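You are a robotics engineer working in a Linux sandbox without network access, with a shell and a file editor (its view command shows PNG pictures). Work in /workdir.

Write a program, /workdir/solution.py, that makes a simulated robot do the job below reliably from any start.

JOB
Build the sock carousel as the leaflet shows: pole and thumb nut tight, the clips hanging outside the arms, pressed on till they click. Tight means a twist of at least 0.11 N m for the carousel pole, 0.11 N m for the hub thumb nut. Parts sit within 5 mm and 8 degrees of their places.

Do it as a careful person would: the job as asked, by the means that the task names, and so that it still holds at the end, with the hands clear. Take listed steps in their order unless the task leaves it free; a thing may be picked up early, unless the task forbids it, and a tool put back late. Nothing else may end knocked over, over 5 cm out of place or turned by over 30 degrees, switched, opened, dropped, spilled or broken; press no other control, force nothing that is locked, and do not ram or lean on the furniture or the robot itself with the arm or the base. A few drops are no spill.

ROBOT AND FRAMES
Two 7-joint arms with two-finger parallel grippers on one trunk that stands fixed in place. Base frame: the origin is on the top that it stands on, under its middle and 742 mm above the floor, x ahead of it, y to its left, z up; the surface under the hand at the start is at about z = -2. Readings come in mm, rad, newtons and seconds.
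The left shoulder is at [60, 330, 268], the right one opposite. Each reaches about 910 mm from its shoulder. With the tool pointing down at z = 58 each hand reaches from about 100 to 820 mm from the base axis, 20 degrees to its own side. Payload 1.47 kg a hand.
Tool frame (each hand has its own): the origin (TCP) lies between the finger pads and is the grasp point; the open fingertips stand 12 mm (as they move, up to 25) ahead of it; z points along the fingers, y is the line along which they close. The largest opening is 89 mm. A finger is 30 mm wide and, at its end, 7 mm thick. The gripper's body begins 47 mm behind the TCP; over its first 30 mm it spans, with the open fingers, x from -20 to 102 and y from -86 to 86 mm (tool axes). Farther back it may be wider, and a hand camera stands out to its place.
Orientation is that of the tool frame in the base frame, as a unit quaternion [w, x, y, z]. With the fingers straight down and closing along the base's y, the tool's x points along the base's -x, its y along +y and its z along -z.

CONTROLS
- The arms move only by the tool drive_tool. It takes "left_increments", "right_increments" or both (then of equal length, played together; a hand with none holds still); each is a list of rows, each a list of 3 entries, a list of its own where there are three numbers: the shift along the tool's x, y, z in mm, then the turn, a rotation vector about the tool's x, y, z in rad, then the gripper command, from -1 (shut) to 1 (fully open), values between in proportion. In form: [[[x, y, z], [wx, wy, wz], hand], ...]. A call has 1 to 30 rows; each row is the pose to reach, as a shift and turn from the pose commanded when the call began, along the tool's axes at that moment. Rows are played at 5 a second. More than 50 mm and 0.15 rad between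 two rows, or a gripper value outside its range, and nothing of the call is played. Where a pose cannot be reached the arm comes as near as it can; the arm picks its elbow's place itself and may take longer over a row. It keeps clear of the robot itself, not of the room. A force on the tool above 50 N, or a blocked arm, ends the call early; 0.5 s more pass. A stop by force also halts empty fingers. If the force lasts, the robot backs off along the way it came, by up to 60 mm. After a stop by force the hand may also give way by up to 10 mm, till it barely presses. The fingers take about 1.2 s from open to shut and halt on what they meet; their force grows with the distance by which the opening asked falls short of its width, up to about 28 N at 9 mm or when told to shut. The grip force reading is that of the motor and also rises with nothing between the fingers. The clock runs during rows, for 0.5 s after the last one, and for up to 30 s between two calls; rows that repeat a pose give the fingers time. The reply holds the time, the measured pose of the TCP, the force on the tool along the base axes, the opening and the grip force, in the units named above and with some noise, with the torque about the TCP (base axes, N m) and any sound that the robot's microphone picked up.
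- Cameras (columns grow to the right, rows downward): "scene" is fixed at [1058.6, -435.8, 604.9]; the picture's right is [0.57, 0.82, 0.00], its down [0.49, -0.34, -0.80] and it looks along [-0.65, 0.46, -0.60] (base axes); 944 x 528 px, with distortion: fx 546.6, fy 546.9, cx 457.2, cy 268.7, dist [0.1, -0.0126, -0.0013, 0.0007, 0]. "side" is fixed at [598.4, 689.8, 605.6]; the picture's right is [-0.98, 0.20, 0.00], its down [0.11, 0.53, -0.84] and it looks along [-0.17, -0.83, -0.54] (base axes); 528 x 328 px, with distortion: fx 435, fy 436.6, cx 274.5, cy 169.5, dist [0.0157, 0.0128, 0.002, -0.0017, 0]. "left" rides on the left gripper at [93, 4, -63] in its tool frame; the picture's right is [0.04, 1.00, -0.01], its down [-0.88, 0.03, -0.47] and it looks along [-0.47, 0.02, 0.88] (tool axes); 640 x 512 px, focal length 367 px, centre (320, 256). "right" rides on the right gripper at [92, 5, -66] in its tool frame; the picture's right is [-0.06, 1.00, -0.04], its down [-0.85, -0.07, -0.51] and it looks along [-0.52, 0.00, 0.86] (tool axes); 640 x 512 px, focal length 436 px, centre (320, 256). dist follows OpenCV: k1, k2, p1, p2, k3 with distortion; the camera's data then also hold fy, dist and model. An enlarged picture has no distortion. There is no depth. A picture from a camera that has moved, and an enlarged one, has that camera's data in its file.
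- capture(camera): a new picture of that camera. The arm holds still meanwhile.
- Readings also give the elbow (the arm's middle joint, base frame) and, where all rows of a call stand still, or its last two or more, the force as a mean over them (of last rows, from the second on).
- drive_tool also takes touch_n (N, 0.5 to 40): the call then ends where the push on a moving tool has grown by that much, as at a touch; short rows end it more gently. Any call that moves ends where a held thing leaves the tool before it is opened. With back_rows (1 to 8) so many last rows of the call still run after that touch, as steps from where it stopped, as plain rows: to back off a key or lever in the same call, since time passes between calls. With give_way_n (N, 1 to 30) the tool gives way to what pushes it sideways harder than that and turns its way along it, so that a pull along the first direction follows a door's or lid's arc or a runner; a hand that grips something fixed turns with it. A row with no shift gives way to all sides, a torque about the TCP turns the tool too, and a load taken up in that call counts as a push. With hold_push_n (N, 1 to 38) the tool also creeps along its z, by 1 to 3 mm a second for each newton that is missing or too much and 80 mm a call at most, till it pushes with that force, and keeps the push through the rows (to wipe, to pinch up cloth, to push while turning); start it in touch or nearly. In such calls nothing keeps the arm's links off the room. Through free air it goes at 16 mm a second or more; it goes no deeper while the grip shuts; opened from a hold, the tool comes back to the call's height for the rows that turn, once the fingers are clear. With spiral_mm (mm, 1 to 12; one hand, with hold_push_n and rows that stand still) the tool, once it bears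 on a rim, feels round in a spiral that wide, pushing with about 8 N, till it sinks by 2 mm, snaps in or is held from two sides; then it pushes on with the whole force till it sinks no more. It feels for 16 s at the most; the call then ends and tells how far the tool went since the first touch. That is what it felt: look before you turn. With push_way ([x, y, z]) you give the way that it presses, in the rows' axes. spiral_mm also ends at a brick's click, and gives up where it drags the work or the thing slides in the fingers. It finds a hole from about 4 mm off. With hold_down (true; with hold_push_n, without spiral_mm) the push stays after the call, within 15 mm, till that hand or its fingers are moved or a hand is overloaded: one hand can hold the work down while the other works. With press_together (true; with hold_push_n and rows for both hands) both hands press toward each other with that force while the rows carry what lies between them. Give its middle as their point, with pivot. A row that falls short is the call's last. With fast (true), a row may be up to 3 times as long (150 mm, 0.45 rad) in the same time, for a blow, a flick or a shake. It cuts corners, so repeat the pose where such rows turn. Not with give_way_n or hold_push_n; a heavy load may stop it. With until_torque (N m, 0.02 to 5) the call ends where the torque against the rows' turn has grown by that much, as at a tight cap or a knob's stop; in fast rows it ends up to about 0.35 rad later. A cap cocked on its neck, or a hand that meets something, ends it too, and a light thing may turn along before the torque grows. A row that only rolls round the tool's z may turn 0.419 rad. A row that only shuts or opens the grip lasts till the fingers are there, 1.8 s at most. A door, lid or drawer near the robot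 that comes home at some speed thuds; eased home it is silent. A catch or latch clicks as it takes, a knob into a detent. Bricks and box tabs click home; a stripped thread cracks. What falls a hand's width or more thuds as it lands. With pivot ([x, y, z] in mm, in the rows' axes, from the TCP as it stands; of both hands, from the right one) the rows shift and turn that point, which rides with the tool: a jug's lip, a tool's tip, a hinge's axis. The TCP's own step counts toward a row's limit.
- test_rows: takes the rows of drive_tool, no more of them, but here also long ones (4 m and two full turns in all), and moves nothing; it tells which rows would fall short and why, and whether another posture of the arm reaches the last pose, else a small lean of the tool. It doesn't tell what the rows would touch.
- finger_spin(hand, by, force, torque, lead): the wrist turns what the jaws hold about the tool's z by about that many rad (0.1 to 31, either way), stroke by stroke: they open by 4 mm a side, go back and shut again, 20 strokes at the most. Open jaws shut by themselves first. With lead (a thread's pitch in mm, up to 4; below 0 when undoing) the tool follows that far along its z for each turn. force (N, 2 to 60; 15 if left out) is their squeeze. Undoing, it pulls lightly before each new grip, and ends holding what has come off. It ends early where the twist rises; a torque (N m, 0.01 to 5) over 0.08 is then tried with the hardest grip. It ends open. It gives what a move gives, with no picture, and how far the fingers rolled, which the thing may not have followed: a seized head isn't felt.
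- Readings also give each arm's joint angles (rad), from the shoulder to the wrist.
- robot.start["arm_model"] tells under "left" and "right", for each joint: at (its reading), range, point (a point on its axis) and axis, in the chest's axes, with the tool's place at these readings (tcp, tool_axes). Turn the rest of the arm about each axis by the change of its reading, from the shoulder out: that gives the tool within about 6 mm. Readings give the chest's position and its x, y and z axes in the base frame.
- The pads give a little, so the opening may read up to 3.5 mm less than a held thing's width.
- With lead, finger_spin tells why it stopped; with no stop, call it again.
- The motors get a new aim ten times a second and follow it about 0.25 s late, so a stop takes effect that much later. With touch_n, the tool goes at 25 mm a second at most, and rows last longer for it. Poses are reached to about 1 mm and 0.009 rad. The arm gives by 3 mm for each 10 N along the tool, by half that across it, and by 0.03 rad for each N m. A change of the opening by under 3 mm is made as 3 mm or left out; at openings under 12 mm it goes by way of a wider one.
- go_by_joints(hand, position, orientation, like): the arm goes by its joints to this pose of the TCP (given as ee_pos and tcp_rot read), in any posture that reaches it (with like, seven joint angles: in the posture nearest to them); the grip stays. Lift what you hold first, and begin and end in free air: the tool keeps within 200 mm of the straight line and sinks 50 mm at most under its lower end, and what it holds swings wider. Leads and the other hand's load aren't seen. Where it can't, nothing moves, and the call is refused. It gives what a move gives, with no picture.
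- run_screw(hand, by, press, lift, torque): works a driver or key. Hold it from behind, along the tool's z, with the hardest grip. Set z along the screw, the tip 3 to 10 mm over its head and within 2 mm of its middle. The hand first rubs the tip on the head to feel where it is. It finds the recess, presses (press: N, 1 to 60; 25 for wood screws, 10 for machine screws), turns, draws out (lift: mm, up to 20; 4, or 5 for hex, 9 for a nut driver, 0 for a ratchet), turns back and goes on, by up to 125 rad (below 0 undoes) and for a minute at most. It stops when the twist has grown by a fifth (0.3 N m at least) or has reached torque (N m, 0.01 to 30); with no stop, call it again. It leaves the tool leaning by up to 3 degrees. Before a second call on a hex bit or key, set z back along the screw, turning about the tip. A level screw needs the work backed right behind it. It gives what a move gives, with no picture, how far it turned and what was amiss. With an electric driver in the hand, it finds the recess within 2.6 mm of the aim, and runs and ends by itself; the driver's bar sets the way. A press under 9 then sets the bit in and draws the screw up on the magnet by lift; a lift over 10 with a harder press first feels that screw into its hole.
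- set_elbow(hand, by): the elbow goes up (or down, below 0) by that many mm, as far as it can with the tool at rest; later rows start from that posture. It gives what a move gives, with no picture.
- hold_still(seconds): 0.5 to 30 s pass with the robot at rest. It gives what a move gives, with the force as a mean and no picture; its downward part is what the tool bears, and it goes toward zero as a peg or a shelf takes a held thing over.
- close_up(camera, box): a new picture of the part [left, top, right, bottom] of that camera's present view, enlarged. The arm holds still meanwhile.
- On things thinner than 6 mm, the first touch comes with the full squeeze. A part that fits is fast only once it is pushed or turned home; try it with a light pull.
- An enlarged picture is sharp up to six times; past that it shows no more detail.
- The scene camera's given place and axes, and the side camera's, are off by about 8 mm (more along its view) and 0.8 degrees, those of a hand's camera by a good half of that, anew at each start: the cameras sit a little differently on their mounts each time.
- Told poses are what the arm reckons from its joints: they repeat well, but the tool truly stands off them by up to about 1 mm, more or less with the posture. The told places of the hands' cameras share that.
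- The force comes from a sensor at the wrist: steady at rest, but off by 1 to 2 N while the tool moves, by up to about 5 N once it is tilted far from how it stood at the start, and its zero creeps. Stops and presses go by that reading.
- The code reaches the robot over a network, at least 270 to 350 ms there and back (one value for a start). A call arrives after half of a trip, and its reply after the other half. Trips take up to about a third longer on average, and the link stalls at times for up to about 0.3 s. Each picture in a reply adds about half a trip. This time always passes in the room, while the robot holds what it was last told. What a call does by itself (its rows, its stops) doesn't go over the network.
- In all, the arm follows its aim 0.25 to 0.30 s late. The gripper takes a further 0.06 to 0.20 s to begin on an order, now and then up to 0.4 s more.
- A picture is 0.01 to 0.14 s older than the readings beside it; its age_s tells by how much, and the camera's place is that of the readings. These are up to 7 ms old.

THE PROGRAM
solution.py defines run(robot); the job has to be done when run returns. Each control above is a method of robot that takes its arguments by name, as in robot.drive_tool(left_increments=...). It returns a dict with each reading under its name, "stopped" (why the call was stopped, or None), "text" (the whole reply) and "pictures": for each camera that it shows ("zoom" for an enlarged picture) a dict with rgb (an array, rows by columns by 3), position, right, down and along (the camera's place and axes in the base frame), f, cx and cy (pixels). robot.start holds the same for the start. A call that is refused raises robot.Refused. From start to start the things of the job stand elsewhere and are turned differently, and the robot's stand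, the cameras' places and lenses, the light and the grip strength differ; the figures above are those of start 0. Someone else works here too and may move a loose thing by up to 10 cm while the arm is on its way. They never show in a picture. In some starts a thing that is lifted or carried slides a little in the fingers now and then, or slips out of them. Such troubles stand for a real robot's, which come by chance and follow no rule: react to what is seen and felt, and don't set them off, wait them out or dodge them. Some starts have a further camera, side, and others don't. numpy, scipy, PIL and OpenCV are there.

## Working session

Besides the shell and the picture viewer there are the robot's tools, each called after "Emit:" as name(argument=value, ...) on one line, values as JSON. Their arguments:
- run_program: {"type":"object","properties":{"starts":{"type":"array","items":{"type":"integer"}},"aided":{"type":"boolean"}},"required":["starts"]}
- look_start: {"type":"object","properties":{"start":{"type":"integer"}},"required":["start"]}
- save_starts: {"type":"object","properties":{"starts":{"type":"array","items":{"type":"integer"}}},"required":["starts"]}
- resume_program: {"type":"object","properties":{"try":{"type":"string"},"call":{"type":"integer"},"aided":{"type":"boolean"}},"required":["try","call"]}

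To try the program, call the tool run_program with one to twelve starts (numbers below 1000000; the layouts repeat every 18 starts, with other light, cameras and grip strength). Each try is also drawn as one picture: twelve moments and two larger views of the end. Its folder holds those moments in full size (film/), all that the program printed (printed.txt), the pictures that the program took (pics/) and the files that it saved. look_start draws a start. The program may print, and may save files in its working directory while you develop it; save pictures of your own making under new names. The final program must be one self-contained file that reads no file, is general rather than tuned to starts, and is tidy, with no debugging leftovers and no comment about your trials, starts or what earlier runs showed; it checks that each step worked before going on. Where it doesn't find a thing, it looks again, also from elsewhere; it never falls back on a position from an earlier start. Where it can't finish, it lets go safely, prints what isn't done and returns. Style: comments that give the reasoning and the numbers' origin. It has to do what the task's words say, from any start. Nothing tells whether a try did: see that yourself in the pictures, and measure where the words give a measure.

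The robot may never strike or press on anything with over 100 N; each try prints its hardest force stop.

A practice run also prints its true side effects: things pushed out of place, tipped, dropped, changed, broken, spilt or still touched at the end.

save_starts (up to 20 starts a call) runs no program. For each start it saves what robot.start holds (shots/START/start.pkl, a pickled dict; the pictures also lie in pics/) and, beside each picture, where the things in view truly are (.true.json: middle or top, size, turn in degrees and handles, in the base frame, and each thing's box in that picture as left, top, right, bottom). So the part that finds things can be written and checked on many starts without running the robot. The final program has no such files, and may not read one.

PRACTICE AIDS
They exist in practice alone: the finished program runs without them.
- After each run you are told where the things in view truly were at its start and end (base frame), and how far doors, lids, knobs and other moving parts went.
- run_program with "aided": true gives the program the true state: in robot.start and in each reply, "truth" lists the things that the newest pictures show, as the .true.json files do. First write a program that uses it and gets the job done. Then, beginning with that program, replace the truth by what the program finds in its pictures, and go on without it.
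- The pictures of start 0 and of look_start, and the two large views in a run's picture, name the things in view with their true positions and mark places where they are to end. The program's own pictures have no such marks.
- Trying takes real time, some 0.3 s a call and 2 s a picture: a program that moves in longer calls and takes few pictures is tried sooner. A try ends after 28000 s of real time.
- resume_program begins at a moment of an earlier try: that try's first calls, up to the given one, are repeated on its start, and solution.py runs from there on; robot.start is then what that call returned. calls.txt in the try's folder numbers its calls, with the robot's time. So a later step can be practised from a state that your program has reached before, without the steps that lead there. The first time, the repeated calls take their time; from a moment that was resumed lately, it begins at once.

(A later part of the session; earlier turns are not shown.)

```bash
cd /workdir && ls && wc -l src/*.py && cat mk.sh && cat src/a_geom.py src/b_solids.py src/c_kin.py
```

```text
__pycache__
dev
exp
mk.sh
pics
runs
shots
solution.py
src
start0
   96 src/a_geom.py
  100 src/b_solids.py
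  137 src/c_kin.py
   73 src/d_view.py
  194 src/e_fit.py
   67 src/e_spot.py
  147 src/f_parts.py
   46 src/g_scene.py
  273 src/h_hand.py
   61 src/i_grasp.py
  158 src/j_survey.py
 1352 total
#!/bin/sh
# usage: mk.sh SECONDS files...   (practice build with a wall-clock watchdog)
S=$1; shift
cat "$@" > /workdir/solution.py
cat >> /workdir/solution.py <<EOT


_run = run
def run(robot):
    import threading, os, sys, _thread, time, faulthandler
    def dog():
        time.sleep($S); print('WATCHDOG', flush=True); _thread.interrupt_main()
        time.sleep(60); os._exit(1)
    threading.Thread(target=dog, daemon=True).start()
    try:
        _run(robot)
    except KeyboardInterrupt:
        import traceback; traceback.print_exc(file=sys.stdout)
EOT
python3 -m py_compile /workdir/solution.py
import itertools
from collections import namedtuple

import cv2
import numpy as np
from scipy import ndimage
from scipy.optimize import least_squares
from scipy.spatial.transform import Rotation

# --------------------------------------------------------------------------
# Geometry. Poses are 4 x 4 matrices in the base frame; mm and rad throughout.
# --------------------------------------------------------------------------

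EX, EY, EZ = np.eye(3)
DEG = np.pi / 180


def unit(v):
    v = np.asarray(v, float)
    return v / np.maximum(np.linalg.norm(v, axis=-1, keepdims=True), 1e-12)


def norm(v):
    return np.linalg.norm(v, axis=-1)


def rot(vec):
    return cv2.Rodrigues(np.asarray(vec, float))[0]


def rotvec(R):
    return Rotation.from_matrix(R).as_rotvec()


def pose(R=None, p=(0, 0, 0)):
    T = np.eye(4)
    if R is not None:
        T[:3, :3] = R
    T[:3, 3] = p
    return T


def shift(x=0.0, y=0.0, z=0.0):
    return pose(None, (x, y, z))


def turn(axis, angle):
    return pose(rot(np.asarray(axis, float) * angle))


def inv(T):
    return pose(T[:3, :3].T, -T[:3, :3].T @ T[:3, 3])


def apply(T, points):
    return np.asarray(points, float) @ T[:3, :3].T + T[:3, 3]


def frame(p, z, x):
    """The pose at p with this z axis and its x axis as near to x as can be."""
    z = unit(z)
    y = np.cross(z, x)
    if norm(y) < 1e-6:
        y = np.cross(z, np.roll(x, 1) + 0.1)
    y = unit(y)
    return pose(np.column_stack([np.cross(y, z), y, z]), p)


def heading(angle, elevation=0.0):
    return np.array([np.cos(angle) * np.cos(elevation),
                     np.sin(angle) * np.cos(elevation), np.sin(elevation)])


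def azimuth(v):
    return np.arctan2(v[1], v[0])


def wrap(angle, period=2 * np.pi):
    return (angle + period / 2) % period - period / 2


def apart(A, B):
    """Distance and angle between two poses."""
    return norm(A[:3, 3] - B[:3, 3]), norm(rotvec(A[:3, :3].T @ B[:3, :3]))


def between(A, B, t):
    w = rotvec(A[:3, :3].T @ B[:3, :3])
    return pose(A[:3, :3] @ rot(w * t), A[:3, 3] + t * (B[:3, 3] - A[:3, 3]))


def nudged(T, step):
    """T after a small shift (step[:3]) and turn (step[3:6]) in its own axes."""
    return T @ pose(rot(step[3:6]), step[:3])


# --------------------------------------------------------------------------
# Solids: boxes and cylinders stand for every part, fixture and gripper, both
# for keeping clear of them and for matching their edges in the pictures.
# --------------------------------------------------------------------------

class Solid:
    """A box, or a cylinder round its z axis, with rounded edges. A hole has no bulk: only its rims are seen."""

    def __init__(self, T, half, round_=False, fillet=0.0, hole=False):
        self.T, self.half = T, np.asarray(half, float)
        self.round, self.fillet, self.hole = round_, fillet, hole
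        reach = np.abs(T[:3, :3]) @ self.half
        self.low, self.high = T[:3, 3] - reach, T[:3, 3] + reach

    def placed(self, T):
        return Solid(T @ self.T, self.half, self.round, self.fillet, self.hole)

    def scaled(self, s):
        return Solid(pose(self.T[:3, :3], self.T[:3, 3] * s), self.half * s, self.round, self.fillet * s, self.hole)

    def distance(self, points):
        """Signed distance of points from the surface."""
        p = np.abs((points - self.T[:3, 3]) @ self.T[:3, :3])
        if self.round:
            d = np.stack([np.hypot(p[..., 0], p[..., 1]), p[..., 2]], -1) - self.half[1:]
        else:
            d = p - self.half
        return norm(np.maximum(d, 0)) + np.minimum(d.max(-1), 0)

    def hides(self, points, eye, grow=0.0):
        """Which of the lines of sight from the points to the eye pass through the solid."""
        R, half = self.T[:3, :3], np.maximum(self.half + grow, 0.01)
        start, way = (points - self.T[:3, 3]) @ R, (eye - points) @ R
        way = np.where(np.abs(way) < 1e-9, 1e-9, way)
        a, b = (-half - start) / way, (half - start) / way
        enter, leave = np.minimum(a, b).max(1), np.maximum(a, b).min(1)
        if self.round:
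            qa = (way[:, :2] ** 2).sum(1)
            qb = (way[:, :2] * start[:, :2]).sum(1)
            root = np.sqrt(np.maximum(qb ** 2 - qa * ((start[:, :2] ** 2).sum(1) - half[0] ** 2), 0))
            enter, leave = np.maximum(enter, (-qb - root) / qa), np.minimum(leave, (-qb + root) / qa)
        return np.maximum(enter, 0) < np.minimum(leave, 1)

    def balls(self, largest, spacing=1.5):
        """Balls (x, y, z, radius) that line the surface from inside."""
        r = min(largest, self.half.min())
        core = self.half - r
        ticks = [np.linspace(-c, c, int(np.ceil(2 * c / (spacing * r) - 1e-6)) + 1) for c in core]
        p = np.stack(np.meshgrid(*ticks, indexing="ij"), -1).reshape(-1, 3)
        p = p[(np.abs(p) > core - 1e-6).any(1)]
        if self.round:
            p[:, :2] *= (np.abs(p[:, :2]).max(1) / np.maximum(norm(p[:, :2]), 1e-9))[:, None]
        return np.column_stack([apply(self.T, p), np.full(len(p), r)])


def box(x, y, z, fillet=0.0, hole=False):
    """A box from three spans, each (from, to) or a width centred on zero."""
    spans = np.array([sorted(s) if np.ndim(s) else (-s / 2, s / 2) for s in (x, y, z)], float)
    return Solid(shift(*spans.mean(1)), np.diff(spans)[:, 0] / 2, False, fillet, hole)


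def rod(diameter, z, fillet=0.0, hole=False):
    return Solid(shift(z=np.mean(z)), (diameter / 2, diameter / 2, abs(z[1] - z[0]) / 2), True, fillet, hole)


def placed(solids, T):
    return [s.placed(T) for s in solids if not s.hole]


def carried(balls, poses):
    """The balls (n, 4) at each of the poses (m, 4, 4), as (m, n, 4)."""
    poses = np.asarray(poses)
    out = np.empty((len(poses), len(balls), 4))
    out[..., :3] = balls[:, :3] @ poses[:, :3, :3].transpose(0, 2, 1) + poses[:, None, :3, 3]
    out[..., 3] = balls[:, 3]
    return out


def room(balls, solids, enough=20.0):
    """For each set of balls in (m, n, 4): its least distance from the solids, capped at enough."""
    least = np.full(len(balls), float(enough))
    if balls.size == 0:
        return least
    centre, radius = balls[..., :3], balls[..., 3]
    low = (centre - radius[..., None]).min(1) - enough
    high = (centre + radius[..., None]).max(1) + enough
    for s in solids:
        near = np.flatnonzero(((low < s.high) & (high > s.low)).all(1))
        if len(near):
            least[near] = np.minimum(least[near], (s.distance(centre[near]) - radius[near]).min(1))
    return least


def room_between(a, b):
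    """Least distance between the balls a (m, n, 4) and b (m or 1, k, 4), for each of the m."""
    pa, pb = a[..., :3], b[..., :3]
    square = (pa ** 2).sum(-1)[:, :, None] + (pb ** 2).sum(-1)[:, None] - 2 * pa @ pb.transpose(0, 2, 1)
    return (np.sqrt(np.maximum(square, 0)) - a[:, :, None, 3] - b[:, None, :, 3]).min((1, 2))


# --------------------------------------------------------------------------
# The robot's own shape and kinematics.
# --------------------------------------------------------------------------

FULL_GAP = 89.0

# Balls round the links of an arm that stands straight up (all joints zero),
# from its shoulder: (joints before it, x, y, z, radius), sized from pictures.
LINK_BALLS = np.array([
    (0, 0, 0, -265, 66), (0, 0, 0, -215, 50), (0, 0, 0, -170, 50), (0, 0, 0, -125, 50),
    (1, 0, 0, -70, 54), (1, 0, 20, 0, 52), (1, 0, -45, 0, 54),
    (2, 0, -40, 65, 52), (2, 0, -15, 125, 54),
    (3, 0, 0, 185, 49), (3, 25, -15, 240, 54), (3, 52, -45, 293, 52), (4, 52, 25, 293, 48),
    (4, 15, 20, 350, 50), (4, -25, 5, 405, 50),
    (5, -25, 0, 460, 44), (5, -25, 0, 515, 44), (5, -25, 35, 575, 40), (5, -25, 45, 635, 42),
    (6, -30, -15, 635, 44), (6, -101, 0, 610, 44), (6, -101, 0, 665, 44), (7, -101, 0, 720, 43)], float)


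def tip_reach(gap):
    """How far the fingertips stand ahead of the TCP. The fingers swing on 55 mm
    links: 12 mm when open, and the full 25 mm at an opening of 18 mm."""
    return np.sqrt(55.0 ** 2 - (gap / 2 - 9.0) ** 2) - 29.9


def finger_solids(gap):
    tip, y = tip_reach(gap), gap / 2
    solids = []
    for side in (-1, 1):
        solids += [box(31, (side * y, side * (y + 7)), (tip - 40, tip), 1.5),
                   box(15, (side * (y + 6), side * (y + 12)), (tip - 40, tip - 8)),
                   box(31, (side * (y + 1), side * (y + 22)), (tip - 56, tip - 38)),
                   box(31, (side * (y + 10), side * (y + 36)), (tip - 72, tip - 46)),
                   box(16, (side * 20, side * (54 + 0.36 * gap)), (-92, tip - 60))]
    return solids


def palm_solids(camera):
    """The gripper's body and, round the given place of its lens, the camera with its bracket."""
    return [box(52, 100, (-80, -47)), box(72, 98, (-135, -75)), box((-55, -30), 33, (-119, -80)),
            box(28, 28, (-28, 2)).placed(camera), box((10, 68), 12, (-28, -14)).placed(camera @ turn(EZ, np.pi / 2))]


class Chain:
    """One arm's kinematics, from the joint axes that the robot tells at the start."""

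    def __init__(self, model, chest):
        self.lo, self.hi = np.array(model["range"]).T
        self.point, self.axis = apply(chest, model["point"]), unit(np.array(model["axis"]) @ chest[:3, :3].T)
        x, _, z = np.array(model["tool_axes"])
        self.tool = chest @ frame(model["tcp"], z, x)
        # Refer everything to the posture with all joints at zero.
        G = self.links(-np.array([model["at"]]))[0]
        self.point = np.array([apply(G[i], self.point[i]) for i in range(7)])
        self.axis = np.array([G[i, :3, :3] @ self.axis[i] for i in range(7)])
        self.tool = G[7] @ self.tool
        self.shoulder = self.point[0]

    def links(self, Q):
        """For postures (m, 7): how the stand and each of the seven links are displaced, (m, 8, 4, 4)."""
        K = np.cross(np.eye(3)[None], self.axis[:, None])
        R = np.eye(3) + np.sin(Q)[..., None, None] * K + (1 - np.cos(Q))[..., None, None] * (K @ K)
        G = np.tile(np.eye(4), (len(Q), 8, 1, 1))
        G[:, 1:, :3, :3] = R
        G[:, 1:, :3, 3] = self.point - (R @ self.point[..., None])[..., 0]
        for i in range(2, 8):
            G[:, i] = G[:, i - 1] @ G[:, i]
        return G

    def tcp(self, Q):
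        return self.links(np.atleast_2d(Q))[:, 7] @ self.tool

    def balls(self, Q):
        G = self.links(np.atleast_2d(Q))[:, LINK_BALLS[:, 0].astype(int)]
        out = np.empty(G.shape[:2] + (4,))
        out[..., :3] = (G[..., :3, :3] @ (LINK_BALLS[:, 1:4] + self.shoulder)[..., None])[..., 0] + G[..., :3, 3]
        out[..., 3] = LINK_BALLS[:, 4]
        return out

    def solve(self, goals, Q, relax=0.0, steps=24, margin=0.1):
        """Damped least squares from the postures Q to the tool poses. With relax, the spare freedom
        draws the elbow up. Returns the postures and which of them reach, off the joints' stops."""
        Q = np.array(Q, float)
        for step in range(steps):
            G = self.links(Q)
            T = G[:, 7] @ self.tool
            # A length of 300 mm counts like one radian.
            error = np.hstack([(goals[..., :3, 3] - T[:, :3, 3]) / 300,
                               rotvec(goals[..., :3, :3] @ T[:, :3, :3].transpose(0, 2, 1))])
            if step == steps - 1 or (not relax and np.abs(error).max() < 2e-4):
                break
            axes = (G[:, :7, :3, :3] @ self.axis[..., None])[..., 0]
            points = (G[:, :7, :3, :3] @ self.point[..., None])[..., 0] + G[:, :7, :3, 3]
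            Jt = np.concatenate([np.cross(axes, T[:, None, :3, 3] - points) / 300, axes], 2)
            J = Jt.transpose(0, 2, 1)
            wish = np.zeros_like(Q)
            if relax and step < steps - 6:
                wish = relax * (np.clip(Q, self.lo + 0.45, self.hi - 0.45) - Q) * 3
                wish[:, 2] -= relax * Q[:, 2]
            rest = error[..., None] - J @ wish[..., None]
            move = wish + (Jt @ np.linalg.solve(J @ Jt + 4e-4 * np.eye(6), rest))[..., 0]
            Q += move / np.maximum(np.abs(move).max(1, keepdims=True) / 0.6, 1)
            if relax:
                Q[:, ::2] = wrap(Q[:, ::2])
            Q[:, 1::2] = np.clip(Q[:, 1::2], self.lo[1::2], self.hi[1::2])
            # The elbow is straight at 0.4 rad; stay on the bent side of that.
            Q[:, 3] = np.maximum(Q[:, 3], 0.62)
        inside = ((Q > self.lo + margin) & (Q < self.hi - margin)).all(1)
        return Q, inside & (np.abs(error).max(1) < 2e-3)

    def postures(self, goals):
        """For each of the tool poses: the postures that reach it, the most comfortable first."""
        goals = np.asarray(goals)
        seeds = np.array([(0, 0, 0, 1.7, 0, 1.3, 0), (0, 0, 0, 1.7, 1.5, 1.3, 0), (0, 0, 0, 1.7, -1.5, 1.3, 0),
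                          (0, 0, 0, 1.7, 0, -0.8, 0), (0.9, 0, -0.9, 1.9, 0, 1.3, 0), (-0.9, 0, 0.9, 1.9, 0, 1.3, 0)])
        wrist = goals[:, :3, 3] - 247 * goals[:, :3, 2] - self.shoulder
        Q = np.tile(seeds, (len(goals), 1, 1))
        Q[..., 0] += (np.arctan2(wrist[:, 1], wrist[:, 0]) * self.axis[0, 2])[:, None]
        Q, goal = Q.reshape(-1, 7), np.repeat(goals, len(seeds), 0)
        roll = self.tcp(Q)[:, :3, :3].transpose(0, 2, 1) @ goal[:, :3, :3]
        Q[:, 6] = np.arctan2(roll[:, 1, 0] - roll[:, 0, 1], roll[:, 0, 0] + roll[:, 1, 1]) * self.axis[6, 2]
        Q, good = self.solve(goal, Q, relax=0.15)
        found = []
        for some, ok in zip(Q.reshape(len(goals), -1, 7), good.reshape(len(goals), -1)):
            distinct = []
            for q in sorted(some[ok], key=self.strain):
                if all(np.abs(q - other).max() > 0.25 for other in distinct):
                    distinct.append(q)
            found.append(distinct)
        return found

    def strain(self, q):
        """How poor a posture is: near a stop, elbow swung out, elbow or wrist nearly straight."""
        near_stop = np.maximum(0.5 - np.minimum(q - self.lo, self.hi - q), 0)
        return (8 * (near_stop ** 2).sum() + 0.3 * q[2] ** 2 + 0.05 * q[4] ** 2
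                + 4 * max(1.0 - q[3], 0) ** 2 + 4 * max(0.45 - abs(q[5]), 0) ** 2)
```

```bash
cd /workdir && cat src/d_view.py src/e_fit.py src/e_spot.py
```

```text
# --------------------------------------------------------------------------
# Pictures.
# --------------------------------------------------------------------------

class View:
    """A hand camera's picture. fix corrects the camera's told place, and white is how it renders grey."""

    def __init__(self, picture, fix=None, white=1.0, blockers=()):
        self.white, self.blockers = white, list(blockers)
        self.f, self.centre = picture["f"], np.array([picture["cx"], picture["cy"]])
        self.rgb = np.ascontiguousarray(picture["rgb"], np.uint8)
        self.size = np.array(self.rgb.shape[1::-1])
        self.told = frame(picture["position"], picture["along"], picture["right"])
        self.T = self.told if fix is None else self.told @ fix
        self.levels, self.unblocked = {}, None

    @property
    def eye(self):
        return self.T[:3, 3]

    def project(self, points):
        p = (np.asarray(points, float) - self.eye) @ self.T[:3, :3]
        return p[..., :2] / np.maximum(p[..., 2:], 1.0) * self.f + self.centre

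    def px_per_mm(self, point):
        return self.f / max((point - self.eye) @ self.T[:3, 2], 20.0)

    def ray(self, pixels):
        p = (np.asarray(pixels, float) - self.centre) / self.f
        return unit(p @ self.T[:3, :2].T + self.T[:3, 2])

    def on_level(self, pixels, z):
        ray = self.ray(pixels)
        return self.eye + ray * (z - self.eye[2]) / np.minimum(ray[..., 2:], -1e-3)

    def contains(self, pixels, border=0):
        return ((pixels >= border) & (pixels < self.size - 1 - border)).all(-1)

    def shows(self, points, others=(), border=0):
        """Which points lie in the picture with no gripper or other solid in front."""
        points = np.atleast_2d(points)
        return self.contains(self.project(points), border) & ~hidden(points, self.eye, [*self.blockers, *others], 0.8)

    def sample(self, pixels, level=0):
        """Colours at the pixels (n, m, 2), from the picture halved that many times."""
        if level not in self.levels:
            image = self.rgb
            for _ in range(level):
                image = cv2.pyrDown(image)
            self.levels[level] = cv2.GaussianBlur(image.astype(np.uint16) * 256, (0, 0), 0.8)
        where = (pixels / 2 ** level).astype(np.float32)
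        colours = cv2.remap(self.levels[level], where, None, cv2.INTER_LINEAR, borderMode=cv2.BORDER_REPLICATE)
        return colours.astype(np.float32) / np.float32(256 * self.white)

    def clear_at(self, pixels):
        """1 for the pixels (n, m, 2) that lie in the picture beside the grippers, else 0."""
        if self.unblocked is None:
            coarse = np.dstack(np.meshgrid(*(np.arange(0, n, 8) for n in self.size)))
            blocked = hidden(self.eye + 2000 * self.ray(coarse.reshape(-1, 2)), self.eye, self.blockers, 2.0)
            self.unblocked = np.float32(~blocked.reshape(coarse.shape[:2]))
        return np.float32(cv2.remap(self.unblocked, np.float32(pixels / 8), None, cv2.INTER_LINEAR) > 0.99)


def hidden(points, eye, solids, grow=0.0):
    out = np.zeros(len(points), bool)
    if len(points):
        low, high = np.minimum(points.min(0), eye), np.maximum(points.max(0), eye)
        for s in solids:
            if not s.hole and (s.low < high).all() and (s.high > low).all():
                out |= s.hides(points, eye, grow)
    return out


# --------------------------------------------------------------------------
# Matching the edges of a shape to the edges in pictures.
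# --------------------------------------------------------------------------

class Shape:
    """Solids with sample points every pitch mm along their edges. colour tells, from 0 to 1,
    how well pixel colours suit the thing."""

    def __init__(self, solids, pitch, colour=None):
        self.solids, self.colour = solids, colour
        self.bulk = [s for s in solids if not s.hole]
        rows = [row for k, s in enumerate(solids) for row in self.edge_samples(k, s, pitch)]
        self.core, self.along, self.face_a, self.face_b, self.radius, self.flank, self.owner = (
            np.array(column) for column in zip(*rows))
        self.rim = np.array([solids[k].hole for k in self.owner])
        low, high = np.min([s.low for s in self.bulk], 0), np.max([s.high for s in self.bulk], 0)
        self.middle, self.size = (low + high) / 2, norm(high - low)

    @staticmethod
    def edge_samples(owner, s, pitch):
        """Rows: the centre of the rounding, the edge's direction, the normals of its two faces,
        the rounding's radius, which flank of a cylinder it is (0 for a true edge), and its solid."""
        def spread(length, least):
            n = max(least, int(round(length / pitch)))
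            return (np.arange(n) + 0.5) / n * 2 - 1

        core, inward, rows = s.half - s.fillet, -1 if s.hole else 1, []
        if s.round:
            for angle, end in itertools.product(np.pi * spread(2 * np.pi * s.half[0], 16), (-1, 1)):
                out = heading(angle)
                rows.append((out * core[0] + EZ * end * core[2], np.cross(EZ, out), EZ * end, out * inward, s.fillet, 0))
            for t, flank in itertools.product(spread(2 * core[2], 3), () if s.hole else (-1, 1)):
                rows.append((EZ * t * core[2], EZ, EX, EY, s.half[0], flank))
        else:
            E = np.eye(3)
            for i, j, k in ((0, 2, 1), (1, 2, 0)) if s.hole else ((0, 2, 1), (1, 2, 0), (2, 0, 1)):
                for t, a, b in itertools.product(spread(2 * core[i], 4), (-1, 1), (-1, 1)):
                    rows.append(((E[i] * t * 0.95 + E[j] * a + E[k] * b) * core, E[i], E[j] * a, E[k] * b * inward,
                                 s.fillet, 0))
        R = s.T[:3, :3]
        return [(apply(s.T, c), R @ t, R @ a, R @ b, r, flank, owner) for c, t, a, b, r, flank in rows]

    def contour(self, eye):
        """Where each sample shows as an edge from the eye, the way out of the solid there,
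        whether it faces the eye, and whether it is a silhouette and not a crease."""
        sight = unit(eye - self.core)
        a, b = (self.face_a * sight).sum(1) > 0, (self.face_b * sight).sum(1) > 0
        side, corner = unit(np.cross(self.along, sight)), (self.face_a + self.face_b) * np.sqrt(0.5)
        side *= np.where(self.flank != 0, self.flank, np.sign((side * corner).sum(1)))[:, None]
        silhouette = (a != b) | (self.flank != 0)
        facing = np.where(self.rim, (self.face_a * sight).sum(1) > 0.15, a | b | silhouette)
        return self.core + self.radius[:, None] * np.where(silhouette[:, None], side, corner), side, facing, silhouette

    def visible(self, view, T, others=()):
        """Indices of the samples that show in the view, and which of them border on the background."""
        eye = np.linalg.solve(T[:3, :3], view.eye - T[:3, 3])
        points, side, facing, silhouette = self.contour(eye)
        index = np.flatnonzero(facing)
        for k, s in enumerate(self.solids):
            if not s.hole:
                index = index[~s.hides(points[index], eye, -0.1 - 0.3 * s.fillet) | (self.owner[index] == k)]
        if len(index):
            index = index[view.shows(apply(T, points[index]), others, 3)]
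        beside = points[index] + 0.8 * side[index]
        behind = beside + unit(beside - eye) * self.size
        return index, silhouette[index] & ~self.rim[index] & ~hidden(behind, eye, self.bulk)


class Edges:
    """The picture's edges that lie within reach (mm) of a shape's edges, with the shape at T."""

    def __init__(self, view, shape, T, reach, visible):
        self.index, self.outer = visible
        points, side, _, _ = shape.contour(np.linalg.solve(T[:3, :3], view.eye - T[:3, 3]))
        self.points = points[self.index]
        self.pixels = view.project(apply(T, self.points))
        along = unit(view.project(apply(T, self.points + 0.1 * shape.along[self.index])) - self.pixels)
        outward = view.project(apply(T, self.points + 0.1 * side[self.index])) - self.pixels
        self.normal = along[:, ::-1] * (1, -1)
        self.normal *= np.where((self.normal * outward).sum(1) < 0, -1, 1)[:, None]
        self.scale = view.px_per_mm(apply(T, self.points.mean(0)))
        self.reach = max(reach * self.scale, 1.2)
        level = int(max(0, np.ceil(np.log2(self.reach / 7))))
        count = int(self.reach * 1.5 / 2 ** level) + 4
        across = np.arange(-count, count + 1) * 2.0 ** level
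        line = self.pixels[:, None] + across[:, None] * self.normal[:, None]
        left, mid, right = (view.sample(line + t * 2 ** level * along[:, None], level) for t in (-1.5, 0, 1.5))
        colour = (left + mid + right) / 3
        # Contrast is taken relative to the brightness, so that edges in shadow count too.
        light = colour[:, 1:-1].mean(-1) + 60
        step = norm(colour[:, 2:] - colour[:, :-2]) / light
        slant = norm(right - left)[:, 1:-1] / (1.5 * light)
        before, peak, after = step[:, :-2], step[:, 1:-1], step[:, 2:]
        worth = np.sqrt(np.maximum(peak - 1.2 * slant[:, 1:-1] - 0.012, 0)) * ((peak >= before) & (peak > after))
        sharp = worth.copy()
        if shape.colour is not None:
            suits = shape.colour(colour[self.outer])
            worth[self.outer] *= (0.15 + suits[:, :-4]) * (1.4 - suits[:, 4:])
        at = across[2:-2] + 2 ** level * 0.5 * (before - after) / np.minimum(before - 2 * peak + after, -1e-6)
        worth *= np.exp(-np.minimum((at / self.reach) ** 2, 20))
        best = np.arange(len(worth)), worth.argmax(1)
        self.found = worth[best] > 1e-3
        self.offset = np.where(self.found, at[best], 0)
        self.strength = np.minimum(sharp[best] / 0.25, 1) * self.found

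    def weights(self):
        return self.strength * np.where(self.outer, 1.0, 0.5) / (1 + (self.offset / (0.45 * self.reach)) ** 2) ** 2


def align(terms, sigma, reaches, others=(), slack=None):
    """Finds the parameters x, about zero within sigma, that lay the shapes' edges on the pictures'.
    A term is (view, shape, place), where place(x) is the shape's pose as that view sees it.
    Each of the reaches (mm) is one round, from coarse to fine. slack maps views to how far (mm)
    their cameras may stand off their told places; those cameras are moved to where they fit."""
    slack = slack or {}
    n, loose = len(sigma), list(slack)
    sigma = np.concatenate([sigma, np.repeat([slack[view] for view in loose], 3)])
    x, steps, visible = np.zeros(len(sigma)), np.diag(sigma[:n] * 1e-3), {}
    for count, reach in enumerate(reaches):
        H, g = np.diag(sigma ** -2.0), -x / sigma ** 2
        for k, (view, shape, place) in enumerate(terms):
            T = place(x[:n])
            if count % 3 == 0:
                visible[k] = shape.visible(view, T, others[k] if isinstance(others, dict) else others)
            if len(visible[k][0]) < 4:
                continue
            edges = Edges(view, shape, T, reach, visible[k])
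            moved, used = [place(x[:n] + step) for step in steps], list(range(n))
            if view in slack:
                moved += [shift(*-axis * slack[view] * 1e-3) @ T for axis in np.eye(3)]
                used += [n + 3 * loose.index(view) + i for i in range(3)]
            moved = np.array(moved)
            pixels = view.project(edges.points @ moved[:, :3, :3].transpose(0, 2, 1) + moved[:, None, :3, 3])
            J = ((pixels - edges.pixels) * edges.normal).sum(-1) / (sigma[used, None] * 1e-3)
            weighted = J * edges.weights() / edges.reach ** 2
            H[np.ix_(used, used)] += weighted @ J.T
            g[used] += weighted @ edges.offset
        change = np.linalg.solve(H, g)
        x += change
        for view, move in zip(loose, change[n:].reshape(-1, 3)):
            view.T = shift(*move) @ view.T
    return x[:n]


def about(T, pivot):
    """The function that moves the pose T by six parameters, turning it round its point pivot."""
    there, back = T @ shift(*pivot), shift(*-np.asarray(pivot, float))
    return lambda x: nudged(there, x) @ back


def narrowing(first, last):
    rounds = max(2, int(np.ceil(np.log(first / last) / np.log(1.45))) + 1)
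    return [first, *np.geomspace(first, last, rounds)]


def fit(views, shape, T, first=3.0, last=0.4, sigma=(10, 10, 10, 0.3, 0.3, 0.3), others=()):
    """The pose near T, up to about first mm off, at which the shape fits the views."""
    place = about(T, shape.middle)
    return place(align([(view, shape, place) for view in views], sigma, narrowing(first, last), others))


def edge_counts(views, shape, T, within, others):
    """How many of the shape's visible edge samples the pictures bear out, and of how many."""
    met, total = 0.0, 8.0
    for view in views:
        visible = shape.visible(view, T, others)
        if len(visible[0]) >= 4:
            edges = Edges(view, shape, T, within, visible)
            weight = np.where(edges.outer | shape.rim[edges.index], 1.0, 0.4)
            met += (weight * edges.strength * (np.abs(edges.offset) < edges.reach)).sum()
            total += weight.sum()
    return met, total


def support(views, shape, T, within=0.5, others=()):
    return np.divide(*edge_counts(views, shape, T, within, others))


def overlap(shape, T, solids):
    """How deep the shape at T would reach into the solids."""
    points = apply(T, shape.core)
    return -min([s.distance(points).min() for s in solids] + [0])


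def best_fit(views, shape, guesses, first, last, others=(), sigma=(10, 10, 10, 0.3, 0.3, 0.3)):
    """Fits the shape from each of the guesses: the support and the pose of the fit that explains
    most. The share alone would favour a pose that shows few edges, like a hub upside down."""
    fits = [fit(views, shape, T, first, last, sigma, others) for T in guesses]
    met, total = np.array([edge_counts(views, shape, T, last, others) for T in fits]).T
    met *= [0.5 if overlap(shape, T, others) > 3 else 1 for T in fits]
    best = np.argmax(met / total * met ** 0.5)
    return met[best] / total[best], fits[best]


# --------------------------------------------------------------------------
# Spotting things anywhere on the table. The pictures are laid over each other
# on level planes; an outline comes out sharp only on the plane where it lies.
# --------------------------------------------------------------------------

def level_map(views, colour, origin, cells, step, least):
    """Three maps of a plane that at least so many views show: two hold the direction of the
    edges there, as a vector at twice their angle, and the third how well the colour suits."""
    x, y = np.meshgrid(*(np.arange(n, dtype=np.float32) * step for n in cells))
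    slope, suits, count = np.zeros(x.shape + (3,), np.complex64), np.zeros_like(x), np.zeros_like(x)
    for view in views:
        pixels = view.project(origin + np.dstack([x, y, 0 * x]))
        seen = cv2.erode(view.clear_at(pixels), None)
        if seen.any():
            rows, columns = np.nonzero(seen)
            area = np.s_[rows.min():rows.max() + 1, columns.min():columns.max() + 1]
            coarse = np.log2(step * view.f / (view.eye[2] - origin[2]))
            rgb = view.sample(pixels[area], int(max(0, coarse - 0.3)))
            change = cv2.Sobel(rgb, -1, 1, 0) + 1j * cv2.Sobel(rgb, -1, 0, 1)
            slope[area] += change * (seen[area] / (4 * rgb[..., 1] + 240))[..., None]
            suits[area] += colour(rgb) * seen[area]
            count += seen
    share = (count >= least) / np.maximum(count, 1)
    doubled = (slope ** 2).sum(-1) * share ** 2
    # A step of a tenth in brightness counts about half as much as the strongest.
    doubled /= np.abs(doubled) + 0.012
    return np.dstack([doubled.real, doubled.imag, suits * share]).astype(np.float32)


def stencil(outline, angle, step):
    """What level_map shows of a solid's outline turned by the angle, weighted to score 1 at a perfect match."""
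    reach = int(norm(outline.half[:2]) / step) + 5
    x, y = np.meshgrid(*[np.arange(-reach, reach + 1) * step] * 2)
    cells_out = outline.placed(turn(EZ, angle)).distance(np.dstack([x, y, 0 * x])) / step
    down, across = np.gradient(cells_out)
    line, inside, around = np.exp(-(cells_out / 0.8) ** 2), cells_out < -0.5, (cells_out > 1) & (cells_out < 4)
    doubled = line * (across + 1j * down) ** 2 / line.sum()
    return np.float32(np.dstack([doubled.real, doubled.imag, inside / inside.sum() - 0.5 * around / around.sum()]) / 2)


def spots(views, colour, size, levels, around, radius, most, step=2.0, least=2):
    """The likeliest places within the radius for a level rectangle of that size (length, width),
    or a disc (diameter,), the best first: (score, pose of its middle)."""
    outline = box(*size, 1000) if len(size) == 2 else rod(*size, (-500, 500))
    angles = np.arange(0, np.pi, 5 * step / size[0]) if len(size) == 2 else [0.0]
    stencils = [stencil(outline, angle, step) for angle in angles]
    corner, cells = np.asarray(around[:2]) - radius, (2 * np.broadcast_to(radius, 2) / step).astype(int)
    best, which = np.zeros(cells[::-1], np.float32), np.zeros(cells[::-1], int)
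    for i, z in enumerate(levels):
        rim = len(stencils[0]) // 2
        maps = np.pad(level_map(views, colour, np.append(corner, z), cells, step, least), [(rim, rim)] * 2 + [(0, 0)])
        for j, pattern in enumerate(stencils):
            score = cv2.matchTemplate(maps, pattern, cv2.TM_CCORR)
            which[score > best] = i * len(angles) + j
            np.maximum(best, score, out=best)
    peaks = np.argwhere((best == ndimage.maximum_filter(best, int(min(size) / step) | 1)) & (best > 0.1))
    found = []
    for row, column in sorted(peaks, key=lambda cell: -best[tuple(cell)]):
        i, j = divmod(which[row, column], len(angles))
        T = shift(*corner + (column * step, row * step), levels[i]) @ turn(EZ, angles[j])
        if all(outline.placed(other).distance(T[:3, 3]) > 0 for _, other in found):
            found.append((best[row, column], T))
        if len(found) == most:
            break
    return found
```

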